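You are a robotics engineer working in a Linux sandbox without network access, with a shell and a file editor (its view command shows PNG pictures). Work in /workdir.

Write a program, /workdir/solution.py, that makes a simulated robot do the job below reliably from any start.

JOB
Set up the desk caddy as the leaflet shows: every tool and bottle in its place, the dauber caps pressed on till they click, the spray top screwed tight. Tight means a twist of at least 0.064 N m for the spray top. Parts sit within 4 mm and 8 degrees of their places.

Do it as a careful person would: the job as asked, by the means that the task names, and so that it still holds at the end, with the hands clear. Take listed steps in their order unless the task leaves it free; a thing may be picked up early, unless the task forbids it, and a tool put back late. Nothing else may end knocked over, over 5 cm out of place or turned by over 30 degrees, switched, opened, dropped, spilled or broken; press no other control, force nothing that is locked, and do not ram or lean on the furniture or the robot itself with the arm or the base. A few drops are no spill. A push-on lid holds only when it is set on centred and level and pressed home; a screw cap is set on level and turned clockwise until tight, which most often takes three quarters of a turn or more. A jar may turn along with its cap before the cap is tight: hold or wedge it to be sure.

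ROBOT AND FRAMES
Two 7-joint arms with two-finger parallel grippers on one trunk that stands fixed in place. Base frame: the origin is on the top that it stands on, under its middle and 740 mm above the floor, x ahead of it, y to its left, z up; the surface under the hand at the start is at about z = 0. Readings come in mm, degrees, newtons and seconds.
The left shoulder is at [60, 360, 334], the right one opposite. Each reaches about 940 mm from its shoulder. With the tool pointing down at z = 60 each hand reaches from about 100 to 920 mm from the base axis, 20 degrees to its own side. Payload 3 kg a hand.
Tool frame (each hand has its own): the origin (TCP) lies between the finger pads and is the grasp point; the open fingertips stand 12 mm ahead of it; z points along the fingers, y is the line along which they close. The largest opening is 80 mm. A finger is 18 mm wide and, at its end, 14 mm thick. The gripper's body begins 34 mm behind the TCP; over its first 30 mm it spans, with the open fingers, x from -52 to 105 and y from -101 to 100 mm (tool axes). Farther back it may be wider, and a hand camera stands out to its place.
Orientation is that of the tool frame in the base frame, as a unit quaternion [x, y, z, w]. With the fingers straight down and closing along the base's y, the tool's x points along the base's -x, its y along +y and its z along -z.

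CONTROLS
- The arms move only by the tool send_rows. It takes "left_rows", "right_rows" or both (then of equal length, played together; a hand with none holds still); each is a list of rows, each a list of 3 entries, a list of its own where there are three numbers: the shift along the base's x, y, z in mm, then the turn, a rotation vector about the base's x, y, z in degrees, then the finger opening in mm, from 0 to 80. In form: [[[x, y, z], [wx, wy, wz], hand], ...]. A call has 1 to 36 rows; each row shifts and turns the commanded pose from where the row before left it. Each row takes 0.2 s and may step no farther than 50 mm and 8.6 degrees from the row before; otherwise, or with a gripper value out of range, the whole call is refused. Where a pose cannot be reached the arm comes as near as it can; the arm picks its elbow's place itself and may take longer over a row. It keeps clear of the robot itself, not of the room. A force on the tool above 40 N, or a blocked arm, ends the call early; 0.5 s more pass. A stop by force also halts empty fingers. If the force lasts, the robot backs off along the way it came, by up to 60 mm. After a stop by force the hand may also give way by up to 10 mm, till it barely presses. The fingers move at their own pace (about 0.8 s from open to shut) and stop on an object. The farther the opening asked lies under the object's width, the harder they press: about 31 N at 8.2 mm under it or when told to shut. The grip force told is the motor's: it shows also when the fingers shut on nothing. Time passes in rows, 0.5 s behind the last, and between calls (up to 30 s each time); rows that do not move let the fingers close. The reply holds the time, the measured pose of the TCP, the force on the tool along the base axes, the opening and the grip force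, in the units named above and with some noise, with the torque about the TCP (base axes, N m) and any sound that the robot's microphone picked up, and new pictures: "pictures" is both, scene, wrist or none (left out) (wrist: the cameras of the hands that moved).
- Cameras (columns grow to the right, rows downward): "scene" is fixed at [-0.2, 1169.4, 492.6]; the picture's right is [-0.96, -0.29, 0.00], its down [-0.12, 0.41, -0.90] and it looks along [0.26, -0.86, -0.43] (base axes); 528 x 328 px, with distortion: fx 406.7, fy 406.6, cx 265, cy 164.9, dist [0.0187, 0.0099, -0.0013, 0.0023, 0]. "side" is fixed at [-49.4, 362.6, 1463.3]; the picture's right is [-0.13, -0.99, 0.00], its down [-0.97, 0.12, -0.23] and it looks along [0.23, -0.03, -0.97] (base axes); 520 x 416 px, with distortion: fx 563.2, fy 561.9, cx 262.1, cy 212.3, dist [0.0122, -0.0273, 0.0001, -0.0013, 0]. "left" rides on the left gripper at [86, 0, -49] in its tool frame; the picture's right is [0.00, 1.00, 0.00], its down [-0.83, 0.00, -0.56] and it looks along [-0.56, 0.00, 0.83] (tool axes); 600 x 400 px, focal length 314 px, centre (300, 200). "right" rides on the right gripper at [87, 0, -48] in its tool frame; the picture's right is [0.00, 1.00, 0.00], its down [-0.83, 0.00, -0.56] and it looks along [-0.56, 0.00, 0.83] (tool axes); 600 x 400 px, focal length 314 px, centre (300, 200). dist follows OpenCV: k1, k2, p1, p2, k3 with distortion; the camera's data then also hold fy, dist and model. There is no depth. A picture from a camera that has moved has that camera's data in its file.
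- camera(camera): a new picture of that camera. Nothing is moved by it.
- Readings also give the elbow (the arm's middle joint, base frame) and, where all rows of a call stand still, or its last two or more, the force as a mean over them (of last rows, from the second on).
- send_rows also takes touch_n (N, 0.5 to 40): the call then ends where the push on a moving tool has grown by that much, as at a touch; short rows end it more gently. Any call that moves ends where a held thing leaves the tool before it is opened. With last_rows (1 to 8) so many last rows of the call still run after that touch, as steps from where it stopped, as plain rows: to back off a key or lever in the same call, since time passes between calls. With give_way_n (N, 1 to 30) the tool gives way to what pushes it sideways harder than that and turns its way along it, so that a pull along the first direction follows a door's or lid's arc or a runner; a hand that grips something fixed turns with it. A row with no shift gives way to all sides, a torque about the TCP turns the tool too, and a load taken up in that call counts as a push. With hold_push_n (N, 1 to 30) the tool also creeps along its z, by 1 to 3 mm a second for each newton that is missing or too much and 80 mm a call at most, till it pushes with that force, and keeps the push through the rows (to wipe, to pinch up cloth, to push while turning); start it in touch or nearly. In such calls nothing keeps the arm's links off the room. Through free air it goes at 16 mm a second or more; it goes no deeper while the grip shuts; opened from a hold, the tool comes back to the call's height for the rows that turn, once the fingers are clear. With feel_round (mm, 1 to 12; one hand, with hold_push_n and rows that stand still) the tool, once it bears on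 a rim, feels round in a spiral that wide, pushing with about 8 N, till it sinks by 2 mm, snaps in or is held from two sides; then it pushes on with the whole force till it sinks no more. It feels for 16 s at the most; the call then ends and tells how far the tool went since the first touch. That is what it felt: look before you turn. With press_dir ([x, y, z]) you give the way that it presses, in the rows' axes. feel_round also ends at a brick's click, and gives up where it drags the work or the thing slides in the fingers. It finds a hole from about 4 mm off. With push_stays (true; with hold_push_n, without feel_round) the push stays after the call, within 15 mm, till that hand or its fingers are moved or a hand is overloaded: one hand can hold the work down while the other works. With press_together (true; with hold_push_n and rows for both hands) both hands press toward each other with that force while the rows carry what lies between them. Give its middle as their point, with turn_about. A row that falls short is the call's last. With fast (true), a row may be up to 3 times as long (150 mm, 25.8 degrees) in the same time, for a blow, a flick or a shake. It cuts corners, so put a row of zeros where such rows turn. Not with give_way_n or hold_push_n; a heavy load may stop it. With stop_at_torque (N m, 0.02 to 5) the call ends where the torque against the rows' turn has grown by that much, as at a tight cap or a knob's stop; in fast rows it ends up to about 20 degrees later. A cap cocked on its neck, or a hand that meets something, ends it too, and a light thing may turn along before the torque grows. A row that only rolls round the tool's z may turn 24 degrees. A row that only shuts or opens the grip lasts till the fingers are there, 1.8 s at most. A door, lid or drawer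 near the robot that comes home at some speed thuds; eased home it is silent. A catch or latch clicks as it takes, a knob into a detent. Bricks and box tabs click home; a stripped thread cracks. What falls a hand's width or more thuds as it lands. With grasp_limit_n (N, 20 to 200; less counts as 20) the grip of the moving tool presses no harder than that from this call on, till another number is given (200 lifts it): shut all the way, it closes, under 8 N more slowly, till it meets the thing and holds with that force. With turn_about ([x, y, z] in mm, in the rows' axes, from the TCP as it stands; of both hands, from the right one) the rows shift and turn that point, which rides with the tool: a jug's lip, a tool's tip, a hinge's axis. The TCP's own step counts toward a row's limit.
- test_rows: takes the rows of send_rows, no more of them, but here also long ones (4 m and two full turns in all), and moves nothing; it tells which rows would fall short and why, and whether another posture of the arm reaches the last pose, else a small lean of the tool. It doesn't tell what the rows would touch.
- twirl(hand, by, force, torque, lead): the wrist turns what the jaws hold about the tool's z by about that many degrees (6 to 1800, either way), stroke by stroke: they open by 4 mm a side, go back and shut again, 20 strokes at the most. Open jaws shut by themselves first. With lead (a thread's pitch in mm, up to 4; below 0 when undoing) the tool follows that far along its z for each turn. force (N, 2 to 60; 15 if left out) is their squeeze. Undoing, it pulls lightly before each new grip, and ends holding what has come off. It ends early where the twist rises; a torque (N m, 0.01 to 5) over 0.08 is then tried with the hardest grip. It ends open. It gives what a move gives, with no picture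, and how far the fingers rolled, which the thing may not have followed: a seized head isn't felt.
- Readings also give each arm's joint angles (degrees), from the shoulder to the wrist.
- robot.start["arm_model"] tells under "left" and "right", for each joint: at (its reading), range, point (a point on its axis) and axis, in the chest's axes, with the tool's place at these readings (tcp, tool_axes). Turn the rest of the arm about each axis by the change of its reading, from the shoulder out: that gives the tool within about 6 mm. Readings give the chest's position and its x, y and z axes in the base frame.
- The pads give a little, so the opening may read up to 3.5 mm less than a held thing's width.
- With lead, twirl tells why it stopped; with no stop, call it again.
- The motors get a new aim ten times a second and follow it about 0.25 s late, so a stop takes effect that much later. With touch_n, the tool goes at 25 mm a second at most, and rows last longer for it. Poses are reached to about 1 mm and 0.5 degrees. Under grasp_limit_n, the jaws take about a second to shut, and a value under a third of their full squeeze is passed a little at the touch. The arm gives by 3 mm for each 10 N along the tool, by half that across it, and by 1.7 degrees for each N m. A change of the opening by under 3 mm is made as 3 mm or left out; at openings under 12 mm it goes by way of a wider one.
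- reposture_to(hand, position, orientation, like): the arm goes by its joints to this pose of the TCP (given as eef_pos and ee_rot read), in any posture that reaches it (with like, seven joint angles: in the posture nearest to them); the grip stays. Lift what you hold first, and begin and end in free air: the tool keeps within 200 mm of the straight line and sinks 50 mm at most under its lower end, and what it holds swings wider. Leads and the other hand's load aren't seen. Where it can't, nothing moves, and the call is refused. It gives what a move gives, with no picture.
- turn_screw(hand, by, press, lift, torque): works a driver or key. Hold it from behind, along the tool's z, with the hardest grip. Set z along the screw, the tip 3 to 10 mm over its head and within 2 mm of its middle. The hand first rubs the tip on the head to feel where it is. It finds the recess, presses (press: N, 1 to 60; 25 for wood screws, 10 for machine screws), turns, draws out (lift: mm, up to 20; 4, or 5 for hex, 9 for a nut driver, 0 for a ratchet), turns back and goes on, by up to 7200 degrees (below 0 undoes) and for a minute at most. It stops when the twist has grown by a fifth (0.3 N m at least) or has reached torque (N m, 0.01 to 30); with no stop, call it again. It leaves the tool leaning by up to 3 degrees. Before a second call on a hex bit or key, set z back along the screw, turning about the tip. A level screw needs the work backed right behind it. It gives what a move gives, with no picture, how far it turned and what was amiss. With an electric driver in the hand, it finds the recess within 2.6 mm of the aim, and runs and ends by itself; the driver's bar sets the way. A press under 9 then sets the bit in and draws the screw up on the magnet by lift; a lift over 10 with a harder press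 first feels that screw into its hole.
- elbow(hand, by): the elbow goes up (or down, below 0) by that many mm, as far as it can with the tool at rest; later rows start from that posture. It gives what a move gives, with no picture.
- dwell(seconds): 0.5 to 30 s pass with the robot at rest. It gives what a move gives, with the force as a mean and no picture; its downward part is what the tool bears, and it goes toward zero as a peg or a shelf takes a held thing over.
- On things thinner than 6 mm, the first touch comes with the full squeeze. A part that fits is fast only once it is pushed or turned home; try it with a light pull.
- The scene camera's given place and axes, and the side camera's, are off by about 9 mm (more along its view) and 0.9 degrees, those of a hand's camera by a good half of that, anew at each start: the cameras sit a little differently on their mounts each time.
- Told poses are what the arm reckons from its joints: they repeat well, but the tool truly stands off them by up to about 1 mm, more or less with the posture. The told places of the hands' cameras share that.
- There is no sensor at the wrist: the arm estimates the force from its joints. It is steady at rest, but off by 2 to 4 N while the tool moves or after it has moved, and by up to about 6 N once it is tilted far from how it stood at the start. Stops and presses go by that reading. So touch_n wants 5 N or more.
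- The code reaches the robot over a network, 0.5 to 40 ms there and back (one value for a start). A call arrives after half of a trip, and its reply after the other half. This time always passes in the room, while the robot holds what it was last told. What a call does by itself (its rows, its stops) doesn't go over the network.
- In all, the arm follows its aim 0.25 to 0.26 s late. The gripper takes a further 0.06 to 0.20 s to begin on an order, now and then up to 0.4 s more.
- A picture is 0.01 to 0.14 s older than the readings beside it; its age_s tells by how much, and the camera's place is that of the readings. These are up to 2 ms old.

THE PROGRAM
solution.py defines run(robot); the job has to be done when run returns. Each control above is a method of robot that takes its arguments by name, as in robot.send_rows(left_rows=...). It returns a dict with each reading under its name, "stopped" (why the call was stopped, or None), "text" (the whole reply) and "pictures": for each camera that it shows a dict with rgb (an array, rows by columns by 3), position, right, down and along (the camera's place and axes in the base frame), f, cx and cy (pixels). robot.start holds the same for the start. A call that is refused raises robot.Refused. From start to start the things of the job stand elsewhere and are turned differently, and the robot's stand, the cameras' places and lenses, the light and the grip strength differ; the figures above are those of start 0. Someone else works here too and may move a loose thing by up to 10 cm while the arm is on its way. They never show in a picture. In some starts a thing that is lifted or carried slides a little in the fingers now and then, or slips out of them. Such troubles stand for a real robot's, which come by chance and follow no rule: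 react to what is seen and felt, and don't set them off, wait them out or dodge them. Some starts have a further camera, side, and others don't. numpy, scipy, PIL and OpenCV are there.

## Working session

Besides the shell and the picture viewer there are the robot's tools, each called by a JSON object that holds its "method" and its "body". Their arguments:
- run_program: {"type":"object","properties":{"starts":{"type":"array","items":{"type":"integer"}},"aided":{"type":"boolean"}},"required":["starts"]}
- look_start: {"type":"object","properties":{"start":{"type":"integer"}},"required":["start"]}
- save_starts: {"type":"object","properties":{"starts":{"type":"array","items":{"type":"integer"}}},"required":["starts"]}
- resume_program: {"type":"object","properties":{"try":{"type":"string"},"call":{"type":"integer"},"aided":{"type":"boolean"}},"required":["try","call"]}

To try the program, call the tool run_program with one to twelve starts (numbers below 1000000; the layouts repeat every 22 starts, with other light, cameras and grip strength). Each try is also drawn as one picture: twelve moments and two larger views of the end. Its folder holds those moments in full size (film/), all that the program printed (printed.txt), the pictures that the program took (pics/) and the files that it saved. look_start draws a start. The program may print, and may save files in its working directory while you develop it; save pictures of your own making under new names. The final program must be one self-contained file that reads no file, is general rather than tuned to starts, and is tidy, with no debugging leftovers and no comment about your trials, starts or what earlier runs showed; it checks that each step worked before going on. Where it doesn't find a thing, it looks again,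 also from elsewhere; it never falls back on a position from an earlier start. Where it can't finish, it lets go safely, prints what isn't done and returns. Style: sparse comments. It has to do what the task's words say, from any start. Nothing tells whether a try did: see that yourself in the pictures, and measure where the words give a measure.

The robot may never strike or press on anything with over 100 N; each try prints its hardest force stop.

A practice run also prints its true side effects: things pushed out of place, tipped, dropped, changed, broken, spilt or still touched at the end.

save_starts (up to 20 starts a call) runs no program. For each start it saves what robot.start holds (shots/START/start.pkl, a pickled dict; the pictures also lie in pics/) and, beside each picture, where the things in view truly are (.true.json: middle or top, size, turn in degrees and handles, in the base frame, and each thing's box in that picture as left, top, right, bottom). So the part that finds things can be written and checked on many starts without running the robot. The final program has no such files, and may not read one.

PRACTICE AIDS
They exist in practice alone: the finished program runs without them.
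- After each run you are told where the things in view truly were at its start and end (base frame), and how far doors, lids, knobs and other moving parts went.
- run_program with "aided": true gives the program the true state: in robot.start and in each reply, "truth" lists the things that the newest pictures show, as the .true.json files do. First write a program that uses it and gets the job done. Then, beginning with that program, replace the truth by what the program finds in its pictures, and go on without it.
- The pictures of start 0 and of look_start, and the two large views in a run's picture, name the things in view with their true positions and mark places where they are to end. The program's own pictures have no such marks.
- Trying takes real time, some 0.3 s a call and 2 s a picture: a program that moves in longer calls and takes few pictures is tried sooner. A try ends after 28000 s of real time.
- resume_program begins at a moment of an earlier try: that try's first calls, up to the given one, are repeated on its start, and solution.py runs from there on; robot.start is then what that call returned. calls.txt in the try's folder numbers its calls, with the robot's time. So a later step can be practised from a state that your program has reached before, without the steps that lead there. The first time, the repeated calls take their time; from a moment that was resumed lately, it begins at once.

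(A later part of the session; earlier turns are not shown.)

```bash
cd /workdir && wc -l src/*.py dev/*.py
```

```text
   206 src/10_kin.py
   266 src/20_shapes.py
   305 src/30_vision.py
   193 src/40_world.py
   223 src/50_arm.py
   476 src/60_plan.py
    39 src/70_pilot.py
   217 src/75_lookout.py
   346 src/80_job.py
    44 dev/base0.py
     6 dev/build.py
    56 dev/cal0.py
    11 dev/calls.py
     7 dev/ed.py
    19 dev/ev.py
    18 dev/exp1.py
    33 dev/exp10.py
    34 dev/exp11.py
    32 dev/exp2.py
    13 dev/exp3.py
     7 dev/exp4.py
    14 dev/exp5.py
     9 dev/exp6.py
    14 dev/exp7.py
    24 dev/exp8.py
    27 dev/exp9.py
    24 dev/exp_meas.py
    38 dev/exp_survey.py
    34 dev/fake.py
    39 dev/fitcol.py
    36 dev/fitcol2.py
    21 dev/fitcol3.py
    36 dev/geo.py
    41 dev/hl.py
    28 dev/hooks.py
    29 dev/kin0.py
    12 dev/lg.py
    18 dev/mkfound.py
    14 dev/mosaic.py
    19 dev/ortho.py
    11 dev/pv.py
    55 dev/rec.py
    17 dev/sb.py
    26 dev/st.py
    19 dev/sv.py
    10 dev/t_cup.py
    16 dev/t_fing.py
    26 dev/t_near.py
    28 dev/t_one.py
    14 dev/t_plan.py
    22 dev/t_ref.py
    15 dev/t_ref2.py
    13 dev/t_rel.py
    24 dev/t_search.py
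    22 dev/t_shape.py
    11 dev/t_shove.py
     8 dev/t_stuck.py
    15 dev/t_why.py
    28 dev/t_world.py
    19 dev/tab.py
    15 dev/tr.py
    55 dev/tune.py
    33 dev/tune_caddy.py
    46 dev/v.py
  3576 total
```

```bash
cd /workdir && cat src/10_kin.py src/20_shapes.py
```

```text
import copy
from collections import namedtuple
from contextlib import suppress
from functools import cache
from itertools import combinations, islice, pairwise, product

import cv2
import numpy as np
from scipy import ndimage
from scipy.spatial.transform import Rotation

HANDS = ("left", "right")
UP = np.array([0.0, 0.0, 1.0])
DOWN = np.diag([-1.0, 1.0, -1.0])


# ---------------------------------------------------------------- geometry

def turn(axis, degrees):
    """Rotation about a unit axis; degrees may be an array."""
    k = np.cross(np.eye(3), np.asarray(axis, float))
    a = np.radians(degrees)[..., None, None]
    return np.eye(3) + np.sin(a) * k + (1 - np.cos(a)) * (k @ k)


def rx(degrees):
    return turn((1, 0, 0), degrees)


def ry(degrees):
    return turn((0, 1, 0), degrees)


def rz(degrees):
    return turn((0, 0, 1), degrees)


def rotvec(R):
    return Rotation.from_matrix(R).as_rotvec(degrees=True)


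def rotmat(v):
    return Rotation.from_rotvec(v, degrees=True).as_matrix()


def norm(v):
    return np.linalg.norm(v, axis=-1)


def unit(v):
    return v / np.maximum(norm(v), 1e-9)[..., None]


def aligned(a, b):
    """The smallest rotation that turns one direction into another."""
    return Rotation.align_vectors([b], [a])[0].as_matrix()


def wrap(degrees):
    return (degrees + 180) % 360 - 180


def heading(v):
    return np.degrees(np.arctan2(v[1], v[0]))


class Pose:
    def __init__(self, p=(0, 0, 0), R=np.eye(3)):
        self.p, self.R = np.array(p, float), np.array(R, float)

    def __matmul__(self, other):
        return Pose(self.p + self.R @ other.p, self.R @ other.R)

    def __call__(self, points):
        return np.asarray(points, float) @ self.R.T + self.p

    def inv(self):
        return Pose(-self.p @ self.R, self.R.T)

    def shifted(self, by):
        return Pose(self.p + by, self.R)

    def raised(self, by):
        return self.shifted(UP * by)

    def at_height(self, z):
        return self.raised(z - self.p[2])

    def nudged(self, x):
        """Shifted by x[:3] and turned by x[3:], both in its own axes."""
        return self @ Pose(x[:3], rotmat(x[3:6]))

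    def towards(self, other, share):
        return Pose(self.p + share * (other.p - self.p), rotmat(share * rotvec(other.R @ self.R.T)) @ self.R)

    def tilt(self):
        return np.degrees(np.arccos(np.clip(self.R[2, 2], -1, 1)))


def flat_pose(x, y, z=0.0, yaw=0.0):
    return Pose((x, y, z), rz(yaw))


def tool_axes(yaw, lean=0.0):
    """Fingers down, camera looking towards yaw; a positive lean moves the wrist that way."""
    return rz(yaw) @ ry(lean) @ DOWN


def twist(R):
    """The part of a rotation that goes about z, in degrees."""
    return np.degrees(np.arctan2(R[..., 1, 0] - R[..., 0, 1], R[..., 0, 0] + R[..., 1, 1]))


def steps_between(a, b, mm=45.0, degrees=8.0):
    return max(1, int(np.ceil(max(norm(b.p - a.p) / mm, norm(rotvec(b.R @ a.R.T)) / degrees))))


# ---------------------------------------------------------------- arm model

# link, centre with all joints at zero (from the shoulder), radius
LINK_BALLS = np.array([
    (0, 0, 0, -290, 85), (0, -85, 0, -290, 85), (0, 0, 0, -210, 65), (1, 0, 0, -140, 62),
    (1, 0, -35, -70, 62), (1, 0, -68, 0, 65), (2, 0, 68, 0, 65), (2, 0, 35, 70, 62), (2, 0, 0, 140, 60),
    (3, 0, 0, 215, 58), (3, 40, 30, 275, 56), (3, 82, 55, 316, 58), (4, 82, -55, 316, 58),
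    (4, 35, -30, 365, 56), (4, 0, 0, 420, 58), (5, 0, 0, 475, 56), (5, 0, 50, 535, 42), (5, 0, 80, 590, 34),
    (5, 0, 85, 645, 36), (5, 0, 78, 700, 52), (6, 0, 0, 700, 54), (6, -50, 0, 690, 48), (6, -88, 0, 680, 48),
    (7, -88, 0, 745, 46), (7, -88, 0, 780, 46)], float)
# centre in the tool's frame, radius
HAND_BALLS = np.array([(0, 0, -10, 28), (0, 70, -70, 40), (0, -70, -70, 40), (0, 25, -70, 40), (0, -25, -70, 40),
                       (90, 0, -66, 28), (50, 0, -80, 24), (-35, 0, -64, 24)], float)
BALL_LINKS = np.r_[LINK_BALLS[:, 0], [7] * len(HAND_BALLS)].astype(int)
BALL_RADII = np.r_[LINK_BALLS[:, 4], HAND_BALLS[:, 3]]
IN_HAND = np.arange(len(BALL_RADII)) >= len(LINK_BALLS)


class Chain:
    """Kinematics of one arm; every method takes a batch of postures."""

    def __init__(self, model, chest):
        point, axis = np.array(model["point"], float), unit(np.array(model["axis"], float))
        tcp = np.array(model["tcp"], float)
        for j, angle in enumerate(model["at"]):
            R, c = turn(axis[j], -angle), point[j].copy()
            point[j:], axis[j:], tcp = (point[j:] - c) @ R.T + c, axis[j:] @ R.T, R @ (tcp - c) + c
        self.point, self.axis, self.tcp = point + chest, np.round(axis), tcp + chest
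        self.low, self.high = np.array(model["range"], float).T
        self.shoulder = self.point[0]
        self.centres = np.vstack([LINK_BALLS[:, 1:4] + self.shoulder, HAND_BALLS[:, :3] + self.tcp])

    def links(self, q):
        R, t = [np.tile(np.eye(3), (len(q), 1, 1))], [np.zeros((len(q), 3))]
        for j in range(7):
            pivot = R[-1] @ self.point[j] + t[-1]
            R.append(R[-1] @ turn(self.axis[j], q[:, j]))
            t.append(pivot - R[-1] @ self.point[j])
        return np.stack(R, 1), np.stack(t, 1)

    def tool(self, q):
        R, t = self.links(q)
        return R[:, 7] @ self.tcp + t[:, 7], R[:, 7]

    def balls(self, q):
        R, t = self.links(q)
        return (R[:, BALL_LINKS] @ self.centres[..., None])[..., 0] + t[:, BALL_LINKS]

    def solve(self, q, p, R, rounds):
        """Least-motion steps to the poses, as the robot's own controller makes them."""
        for _ in range(rounds):
            Rs, ts = self.links(q)
            tcp = Rs[:, 7] @ self.tcp + ts[:, 7]
            axes = np.einsum("nkij,kj->nki", Rs[:, :7], self.axis)
            pivots = np.einsum("nkij,kj->nki", Rs[:, :7], self.point) + ts[:, :7]
            J = np.concatenate([np.cross(axes, tcp[:, None] - pivots) / 1000, axes], 2)
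            miss = np.c_[(p - tcp) / 1000, np.radians(rotvec(R @ Rs[:, 7].transpose(0, 2, 1)))]
            gain = np.linalg.solve(J.transpose(0, 2, 1) @ J + 2e-4 * np.eye(6), miss[..., None])
            step = np.degrees(J @ gain)[..., 0]
            q = np.clip(q + step / np.maximum(1, abs(step).max(1) / 20)[:, None], self.low, self.high)
        tcp, axes = self.tool(q)
        return q, (norm(p - tcp) < 1.5) & (norm(rotvec(R @ axes.transpose(0, 2, 1))) < 0.7)

    def postures(self, p, R, swivels=(0, -25, 25, -55, 55, -90, 90)):
        """Several postures for each pose, shaped (poses, swivels, 7), and which of them reach it."""
        p, R = np.repeat(p, len(swivels), 0), np.repeat(R, len(swivels), 0)
        swivel = np.tile(swivels, len(p) // len(swivels))
        sense = self.axis[0, 2]
        wrist = p - 150 * R[:, :, 2] - self.shoulder
        bearing = np.degrees(np.arctan2(wrist[:, 1], wrist[:, 0]))
        far = np.clip((norm(wrist) - 300) / 500, 0, 1)
        q = np.c_[sense * bearing - 0.8 * swivel, -15 + 70 * far, swivel, 160 - 100 * far,
                  0 * far, 35 + 35 * far, 0 * far]
        roll = sense * twist(self.tool(q)[1].transpose(0, 2, 1) @ R)
        middle = (self.low[6] + self.high[6]) / 2
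        q[:, 6] = middle + wrap(roll - middle)
        q, ok = self.solve(q, p, R, 16)
        return q.reshape(-1, len(swivels), 7), ok.reshape(-1, len(swivels))

    def hops(self, a, b):
        """The way by the joints from a to b, cut at (pose, posture) into pieces that keep near a straight line."""
        q = np.linspace(a, b, 9)
        p, R = self.tool(q)
        if norm(p - np.linspace(p[0], p[-1], 9)).max() < 170 and p[:, 2].min() > p[[0, -1], 2].min() - 35:
            return [(Pose(p[-1], R[-1]), b)]
        return self.hops(a, q[4]) + self.hops(q[4], b)

    def slack(self, q):
        return np.minimum(q - self.low, self.high - q).min(-1)
# ---------------------------------------------------------------- shapes

# mean, then the lower triangle of the spread, of (log red/green, log blue/green, log brightness) over the table's
COLOURS = {
    "table": (0.00, 0.00, -0.10, 0.028, 0.008, 0.021, 0.018, 0.038, 0.280),
    "blue": (0.03, 0.16, 0.37, 0.030, -0.002, 0.023, 0.039, 0.015, 0.224),
    "shade": (-0.02, 0.19, -0.26, 0.084, -0.028, 0.026, 0.288, -0.040, 0.314),
    "wood": (0.37, -0.21, 0.04, 0.051, -0.047, 0.050, 0.026, 0.173, 0.338),
    "white": (0.19, 0.12, 0.58, 0.024, 0.003, 0.025, 0.040, 0.047, 0.125),
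    "black": (0.16, 0.07, -1.11, 0.076, 0.015, 0.052, -0.012, 0.041, 0.462),
    "teal": (-0.48, 0.08, -0.50, 0.262, 0.008, 0.044, 0.157, 0.045, 0.221),
    "pink": (0.64, 0.22, -0.18, 0.102, 0.023, 0.038, -0.012, 0.037, 0.228),
    "navy": (0.07, 0.69, -1.03, 0.126, 0.043, 0.211, 0.194, -0.102, 0.257),
    "lilac": (0.31, 0.35, -0.01, 0.051, 0.049, 0.070, -0.008, -0.240, 0.316),
    "slate": (0.16, 0.30, -0.35, 0.057, 0.011, 0.026, 0.008, 0.056, 0.163),
    "red": (0.55, 0.09, 0.03, 0.266, 0.023, 0.028, -0.206, 0.075, 0.245),
    "pale": (0.26, 0.05, -0.03, 0.042, -0.004, 0.036, 0.017, -0.010, 0.231),
    "rose": (0.34, 0.08, 0.16, 0.042, 0.004, 0.027, -0.024, 0.096, 0.209),
    "steel": (0.21, 0.03, 0.25, 0.044, -0.009, 0.040, 0.028, 0.180, 0.210),
    "cream": (0.25, -0.16, 0.48, 0.055, -0.040, 0.039, -0.040, 0.011, 0.157),
    "mint": (-0.22, -0.05, 0.12, 0.064, 0.014, 0.025, 0.036, 0.116, 0.166),
    "denim": (0.07, 0.28, -0.17, 0.042, -0.029, 0.046, -0.006, 0.073, 0.219),
    "card": (0.21, 0.05, 0.23, 0.035, -0.003, 0.033, 0.022, -0.003, 0.249),
    "ply": (0.32, -0.14, 0.35, 0.040, -0.036, 0.039, -0.021, 0.060, 0.185),
    "frost": (0.15, 0.10, 0.14, 0.039, 0.019, 0.028, 0.093, 0.073, 0.140),
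    "tan": (0.16, -0.06, -0.54, 0.083, -0.018, 0.038, -0.049, 0.144, 0.262),
    "mirror": (0.02, -0.02, -0.28, 0.052, 0.008, 0.054, 0.053, 0.095, 0.140),
    "hair": (0.16, 0.06, -0.97, 0.105, 0.036, 0.033, -0.322, 0.076, 0.531),
    "chrome": (0.20, 0.01, -0.00, 0.056, -0.036, 0.062, 0.027, 0.102, 0.255),
    "ivory": (0.21, -0.01, 0.49, 0.042, -0.038, 0.047, -0.035, 0.102, 0.213),
    "glaze": (0.17, 0.07, -0.12, 0.098, 0.019, 0.049, 0.063, 0.020, 0.280),
    "bore": (0.23, 0.05, -0.25, 0.026, -0.001, 0.024, -0.049, 0.210, 0.322),
}
COLOUR = {name: k for k, name in enumerate([*COLOURS, "any"])}
RAGGED = [COLOUR[name] for name in ("red", "hair")]


def spread_along(counts):
    """Owner of each of sum(counts) samples, and its share of the way along that owner."""
    owner = np.repeat(np.arange(len(counts)), counts)
    return owner, (np.arange(len(owner)) - np.repeat(np.cumsum(counts) - counts, counts) + 0.5) / counts[owner]


class Part:
    """A solid swept along its z from rows of (half width, height, colour from there on); round if it has no depth."""

    def __init__(self, rows, depth=None, corner=0.3, at=Pose(), hollow=False, rim=None):
        self.half, self.z = np.array([row[:2] for row in rows], float).T
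        self.depth, self.at, self.hollow = depth, at, hollow
        if not hollow:
            rows = [(0, rows[0][1], rows[0][2]), *rows, (0, rows[-1][1], rows[-1][2])]
        else:
            rows = [(0, rows[0][1], rows[0][2]), *rows, (rows[-1][0] + 0.2, *rows[-1][1:])]
        half, z = np.array([row[:2] for row in rows], float).T[..., None]
        if depth is None:
            a = np.radians(np.arange(0, 360, 9))
            x, y, facing = half * np.cos(a), half * np.sin(a), a + np.radians(4.5)
        else:
            arc = np.linspace(0, 90, 6) if corner > 1 else np.array([45.0])
            a = np.radians(np.concatenate([arc + quarter for quarter in (0, 90, 180, 270)]))
            side = np.repeat([(1, 1), (-1, 1), (-1, -1), (1, -1)], len(arc), 0).T
            r = np.minimum(half, corner if corner > 1 else 0)
            x, y = side[0] * (half - r) + r * np.cos(a), side[1] * (depth - r) + r * np.sin(a)
            facing = a + (np.roll(a, -1) - a) % (2 * np.pi) / 2
        corners = np.dstack([x, y, z + 0 * x])
        out = np.c_[np.cos(facing), np.sin(facing), 0 * facing]
        rise, flare = np.diff(z, axis=0), (np.diff(corners, axis=0) * out).sum(2)
        flare = np.where(rise == 0, np.diff(half, axis=0), flare)
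        normals = unit(out * rise[..., None] - UP * flare[..., None]) * (-1 if hollow else 1)
        self.corners, self.normals = at(corners), normals @ at.R.T
        self.colours = np.array([COLOUR[row[2]] for row in rows[:-1]])[:, None] + np.zeros(len(facing), int)
        if rim:
            self.colours[abs(normals[..., 1]) < 0.9] = COLOUR[rim]

    def placed(self, pose):
        part = copy.copy(self)
        part.at, part.corners, part.normals = pose @ self.at, pose(self.corners), self.normals @ pose.R.T
        return part

    def holds(self, points, margin=0.0):
        x, y, z = np.moveaxis(self.at.inv()(points), -1, 0)
        half = np.interp(z, self.z, self.half) + margin
        across = np.hypot(x, y) < half if self.depth is None else (abs(x) < half) & (abs(y) < self.depth + margin)
        return across & (z > self.z[0] - margin) & (z < self.z[-1] + margin + 1.1 * self.hollow)

    def faces(self, step):
        """Points over the surface, with normals, colours and the area that each stands for."""
        after = np.roll(self.corners, -1, 1)
        a, b, c, d = (v.reshape(-1, 3) for v in (self.corners[:-1], after[:-1], self.corners[1:], after[1:]))
        wide = np.maximum(1, np.ceil(np.maximum(norm(b - a), norm(d - c)) / step)).astype(int)
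        tall = np.maximum(1, np.ceil(np.maximum(norm(c - a), norm(d - b)) / step)).astype(int)
        quad, u = spread_along(wide)
        low, high = (a[quad] + u[:, None] * (b - a)[quad]), (c[quad] + u[:, None] * (d - c)[quad])
        strip, v = spread_along(tall[quad])
        quad = quad[strip]
        area = norm(np.cross(d - a, c - b)) / (2 * wide * tall)
        return (low[strip] + v[:, None] * (high - low)[strip], self.normals.reshape(-1, 3)[quad],
                self.colours.ravel()[quad], area[quad])

    def edges(self, step, rng):
        """Points along the mesh's edges, with their direction and the normals and colours on both sides."""
        V, N, C = self.corners, self.normals, self.colours
        middle = (V[:-1] + V[1:] + np.roll(V[:-1] + V[1:], -1, 1)) / 4
        rings = V[1:-1], np.roll(V, -1, 1)[1:-1], N[:-1], N[1:], middle[1:] - middle[:-1]
        seams = V[:-1], V[1:], np.roll(N, 1, 1), N, middle - np.roll(middle, 1, 1)
        a, b, n1, n2, across = (np.vstack([p.reshape(-1, 3), q.reshape(-1, 3)]) for p, q in zip(rings, seams))
        c1, c2 = np.r_[C[:-1].ravel(), C.ravel()], np.r_[C[1:].ravel(), C.ravel()]
        bulging = ((n2 - n1) * across).sum(1) > 1e-6
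        k, share = spread_along((norm(b - a) / step + rng.random(len(a))).astype(int) * (bulging | (c1 != c2)))
        return a[k] + share[:, None] * (b - a)[k], unit(b - a)[k], n1[k], n2[k], c1[k], c2[k], bulging[k]


def hole(x, y, rows, **shape):
    return Part(rows, at=Pose((x, y, 0)), hollow=True, **shape)


def block(half_x, half_y, low, high, colour, x=0.0, y=0.0, **shape):
    return Part([(half_x, low, colour), (half_x, high, colour)], half_y, at=Pose((x, y, 0)), **shape)


class Shape:
    """A thing's form and colours. rests: the tilts about its x at which it can stand or lie."""

    def __init__(self, *parts, rests=(0,), order=0, grain=None):
        rng = np.random.default_rng(0)
        self.parts, self.rests, self.order = parts, rests, order
        self.corners = np.vstack([part.corners.reshape(-1, 3) for part in parts])
        self.size = np.ptp(self.corners, axis=0)
        self.grain = grain or float(np.clip(np.sort(self.size)[1] / 5, 3, 14))
        self.height = self.corners[:, 2].max()
        self.centre = UP * self.height / 2
        self.reach = norm(self.corners - self.centre).max()
        P, N, C, area = (np.concatenate(v) for v in zip(*(part.faces(1.6) for part in parts)))
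        bare = ~self.holds(P + 0.3 * N) & self.holds(P - 0.3 * N, 0.2)
        self.points = P[bare]
        k = rng.choice(len(P), 400, p=area * bare / (area * bare).sum())
        self.skin = P[k], N[k], C[k]
        self.colour = np.bincount(C[k], 1.05 + N[k, 2]).argmax()
        step = np.clip(self.reach / 40, 1.5, 5)
        edges = [np.concatenate(v) for v in zip(*(part.edges(step, rng) for part in parts))]
        P, _, n1, n2, c1, c2, bulging = edges
        out = unit(n1 + n2)
        bare = ~self.holds(P + 0.6 * out) & self.holds(P - 0.6 * out, 0.3)
        self.edges = [v[bare & ~np.isin(c1, RAGGED) & ~np.isin(c2, RAGGED)] for v in edges]
        halo = P + out * np.clip(self.reach / 15, 3, 8)
        share = bare * bulging * ~self.holds(halo, 2) * (0.3 + norm(n1 - n2))
        k = rng.choice(len(P), 400, p=share / share.sum())
        self.halo = halo[k], n1[k], n2[k], c1[k]

    def holds(self, points, margin=0.0):
        solid = np.any([part.holds(points, margin) for part in self.parts if not part.hollow], 0)
        return solid & ~np.any([part.holds(points, -margin) for part in self.parts if part.hollow], 0)

    def resting(self, tilt, floor=0.0):
        """Its pose at that tilt on a level floor, with its centre over the origin."""
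        R = rx(tilt)
        return Pose((*-(R @ self.centre)[:2], floor - (self.corners @ R[2]).min()), R)


def dauber_shape(body):
    return Shape(Part([(15, 0, "glaze"), (17, 2, "glaze"), (17, 8, body), (17, 53.6, "glaze"), (17, 57, body),
                       (17, 63, body), (13.2, 65, body), (13.2, 71.5, body), (12, 72, "slate"), (11.5, 74, "slate"),
                       (8.4, 78, "slate")]), rests=(0, 90))


def rod(start, end, radius, colour):
    along = np.subtract(end, start)
    return Part([(radius, 0, colour), (radius, norm(along), colour)], at=Pose(start, aligned(UP, unit(along))))


def well(x, y, radius):
    return hole(x, y, [(radius, FLOOR, "shade"), (radius, 29, "blue")])


def slot(x, y, half_x, half_y):
    return hole(x, y, [(half_x, FLOOR, "shade"), (half_x, 29, "blue")], depth=half_y)


# The leaflet's plan of the caddy: x runs towards the bottles, y to the back.
FLOOR = 6.0
WELLS = {"black dauber": (16, 42, 17.9), "teal dauber": (66, 42, 17.9), "pink dauber": (116, 42, 17.9),
         "spritz bottle": (16, -40, 17.9), "mister": (66, -40, 11.9), "scrubber": (116, -40, 16.4),
         "dome brush": (-108, -43, 20), "cup": (-91, 36, 30)}
SLOTS = {"divider": (-20, 0, 1.7, 55.4), "ruler": (-52, -60, 11.4, 1.8), "creaser": (-52, -24, 9.3, 2.8)}
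CUP_HOLES = {"glue pen": (7.55, -13.05, 6.4), "detail brush": (-15.05, 0, 5.6), "mop brush": (7.55, 13.05, 7.1)}
HANDLE = Shape(*(rod(a, b, 3.6, "rose") for a, b in pairwise(
    [(-28, 0, 67), (-43, 0, 67), (-49, 0, 61), (-49, 0, 44), (-43, 0, 38), (-28, 0, 37)])))

SHAPES = {
    "caddy": Shape(block(145.9, 77.9, 0, 29.7, "blue", corner=8),
                   *(well(*w) for w in WELLS.values()), *(slot(*s) for s in SLOTS.values()), order=1),
    "leaflet": Shape(Part([(210, 0, "any"), (210, 300, "any")], 1), rests=(-30,), order=1),
    "pedestal": Shape(Part([(72, 0, "white"), (70, 100, "white"), (60, 145, "white"), (62, 400, "white")]),
                      block(80, 94, 0, 22, "white", -75), block(75, 72, 0, 100, "white", -75)),
    "mast": Shape(Part([(50, 0, "black"), (50, 50, "black"), (40, 50, "black"), (40, 90, "black")]),
                  block(68, 27, 88, 107, "black", 3), rod((-20, 0, 100), (-190, 0, 800), 24, "black")),
    "holder": Shape(block(68.5, 19.5, 0, 20, "wood", corner=4), order=2),
    "rack": Shape(*(block(108, 5, 0, 14, "wood", y=y) for y in (-45, 45)),
                  *(block(5, 45, 0, 6, "wood", x=x) for x in (-93, 93)),
                  *(block(2, 6, 14, 20, "wood", x + dx, y) for x in (-88, 0, 90) for dx in (-12, 12) for y in (-45, 45)),
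                  order=2),
    "divider": Shape(Part([(54.8, 0, "card"), (54.8, 25, "card"), (69, 25, "card"), (72, 27, "card"), (72, 70, "card"),
                           (69, 77, "card"), (62, 80, "card")], 1.5, rim="ply"), rests=(0, 90), order=2),
    "black dauber": dauber_shape("black"),
    "teal dauber": dauber_shape("teal"),
    "pink dauber": dauber_shape("pink"),
    "cap": Shape(Part([(16, 0, "frost"), (16.1, 17.6, "white"), (14.2, 19, "white")]), rests=(0, 90)),
    "spritz bottle": Shape(Part([(14.8, 0, "navy"), (16.8, 2, "navy"), (16.8, 54, "navy"), (15.2, 60.8, "navy"),
                                 (7.2, 67, "navy"), (7.1, 78.7, "navy")]), rests=(0, 90)),
    "mister": Shape(Part([(9.3, 0, "glaze"), (11, 2, "glaze"), (11, 8, "lilac"), (11, 56, "glaze"), (11, 61, "lilac"),
                          (11, 79, "lilac"), (8.3, 82, "lilac")]), rests=(0, 90)),
    "scrubber": Shape(Part([(13.8, 0, "pale"), (15.6, 2, "pale"), (15.6, 43, "red"), (17, 52, "red"), (15, 59, "red"),
                            (8, 62, "red")]), rests=(0, 90)),
    "spray top": Shape(Part([(11.2, 0, "black"), (11.2, 14.6, "black"), (9.5, 16, "black"), (7.3, 16, "black"),
                             (6.7, 33, "black"), (5.5, 34, "black")]), rests=(105, 0)),
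    "dome brush": Shape(Part([(17.8, 0, "tan"), (18, 23, "mirror"), (22.3, 23, "mirror"), (26.1, 29, "mirror"),
                              (25.3, 40, "steel"), (22.8, 46, "steel"), (17, 52, "steel"), (9, 56, "steel"),
                              (2, 57, "steel")]), rests=(0, 72)),
    "cup": Shape(Part([(26, 0, "rose"), (28.5, 3, "rose"), (29.3, 7.5, "glaze"), (29.4, 26.7, "rose"),
                       (28.7, 70, "rose"), (27.5, 78.3, "rose")]),
                 hole(0, 0, [(25.7, 70, "white"), (25.8, 70, "rose"), (25.8, 78.2, "rose")]),
                 *(hole(x, y, [(r, 12, "bore"), (r, 70, "white")]) for x, y, r in CUP_HOLES.values()),
                 *HANDLE.parts, rests=(0, 90, -90), order=1),
    "glue pen": Shape(Part([(3, 0, "mint"), (5.6, 3, "mint"), (5.6, 86, "white"), (5.6, 120, "white"),
                            (4, 122, "white")]), rests=(90,)),
    "detail brush": Shape(Part([(3, 0, "denim"), (4.8, 3, "denim"), (4.6, 110, "chrome"), (3.5, 130, "hair"),
                                (1, 145, "hair")]), rests=(90,)),
    "mop brush": Shape(Part([(4, 0, "black"), (6, 3, "black"), (6, 112.7, "chrome"), (6.5, 130, "hair"), (11.5, 150, "hair"),
                             (8, 164, "hair")]), rests=(90,)),
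    "ruler": Shape(Part([(9, 0, "cream"), (11, 2, "cream"), (11, 148, "cream"), (9, 150, "cream")], 1.5),
                   rests=(90,), order=2),
    "creaser": Shape(Part([(7, 0, "ivory"), (9, 2, "ivory"), (9, 100, "ivory"), (6, 116, "ivory"), (1, 130, "ivory")], 2.5),
                     rests=(90,), order=2),
}

# How things lie on their stands before the job.
STANDS = {
    "rack": {name: Pose((x, -65, z), rx(-90)) for name, x, z in (
        ("mop brush", 91, 20), ("ruler", 46, 15.5), ("glue pen", 1, 19.6), ("creaser", -42, 16.5),
        ("detail brush", -87, 18.8))},
    "holder": {"divider": Pose((0, 0, 4))},
}
LOADED = {stand: Shape(*SHAPES[stand].parts, *(part.placed(pose) for name, pose in load.items()
                                               for part in SHAPES[name].parts), order=1, grain=6)
          for stand, load in STANDS.items()}

# Where everything belongs, in the leaflet's order, and how deep it goes in there.
Seat = namedtuple("Seat", "host place depth")
DAUBERS = ("black dauber", "teal dauber", "pink dauber")
CAPS = ("first cap", "second cap", "third cap")


def in_caddy(*names):
    return {name: Seat("caddy", flat_pose(*{**WELLS, **SLOTS}[name][:2], FLOOR, 90 * (name == "divider")), 24)
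            for name in names}


SEATS = {
    **in_caddy("divider", *DAUBERS),
    **{cap: Seat(dauber, Pose((0, 0, 65.5)), 13) for cap, dauber in zip(CAPS, DAUBERS)},
    **in_caddy("spritz bottle", "mister", "scrubber"),
    "spray top": Seat("spritz bottle", Pose((0, 0, 73.5)), 6),
    **in_caddy("dome brush", "cup"),
    **{name: Seat("cup", Pose((x, y, 12)), 66) for name, (x, y, _) in CUP_HOLES.items()},
    **in_caddy("creaser", "ruler"),
}
```

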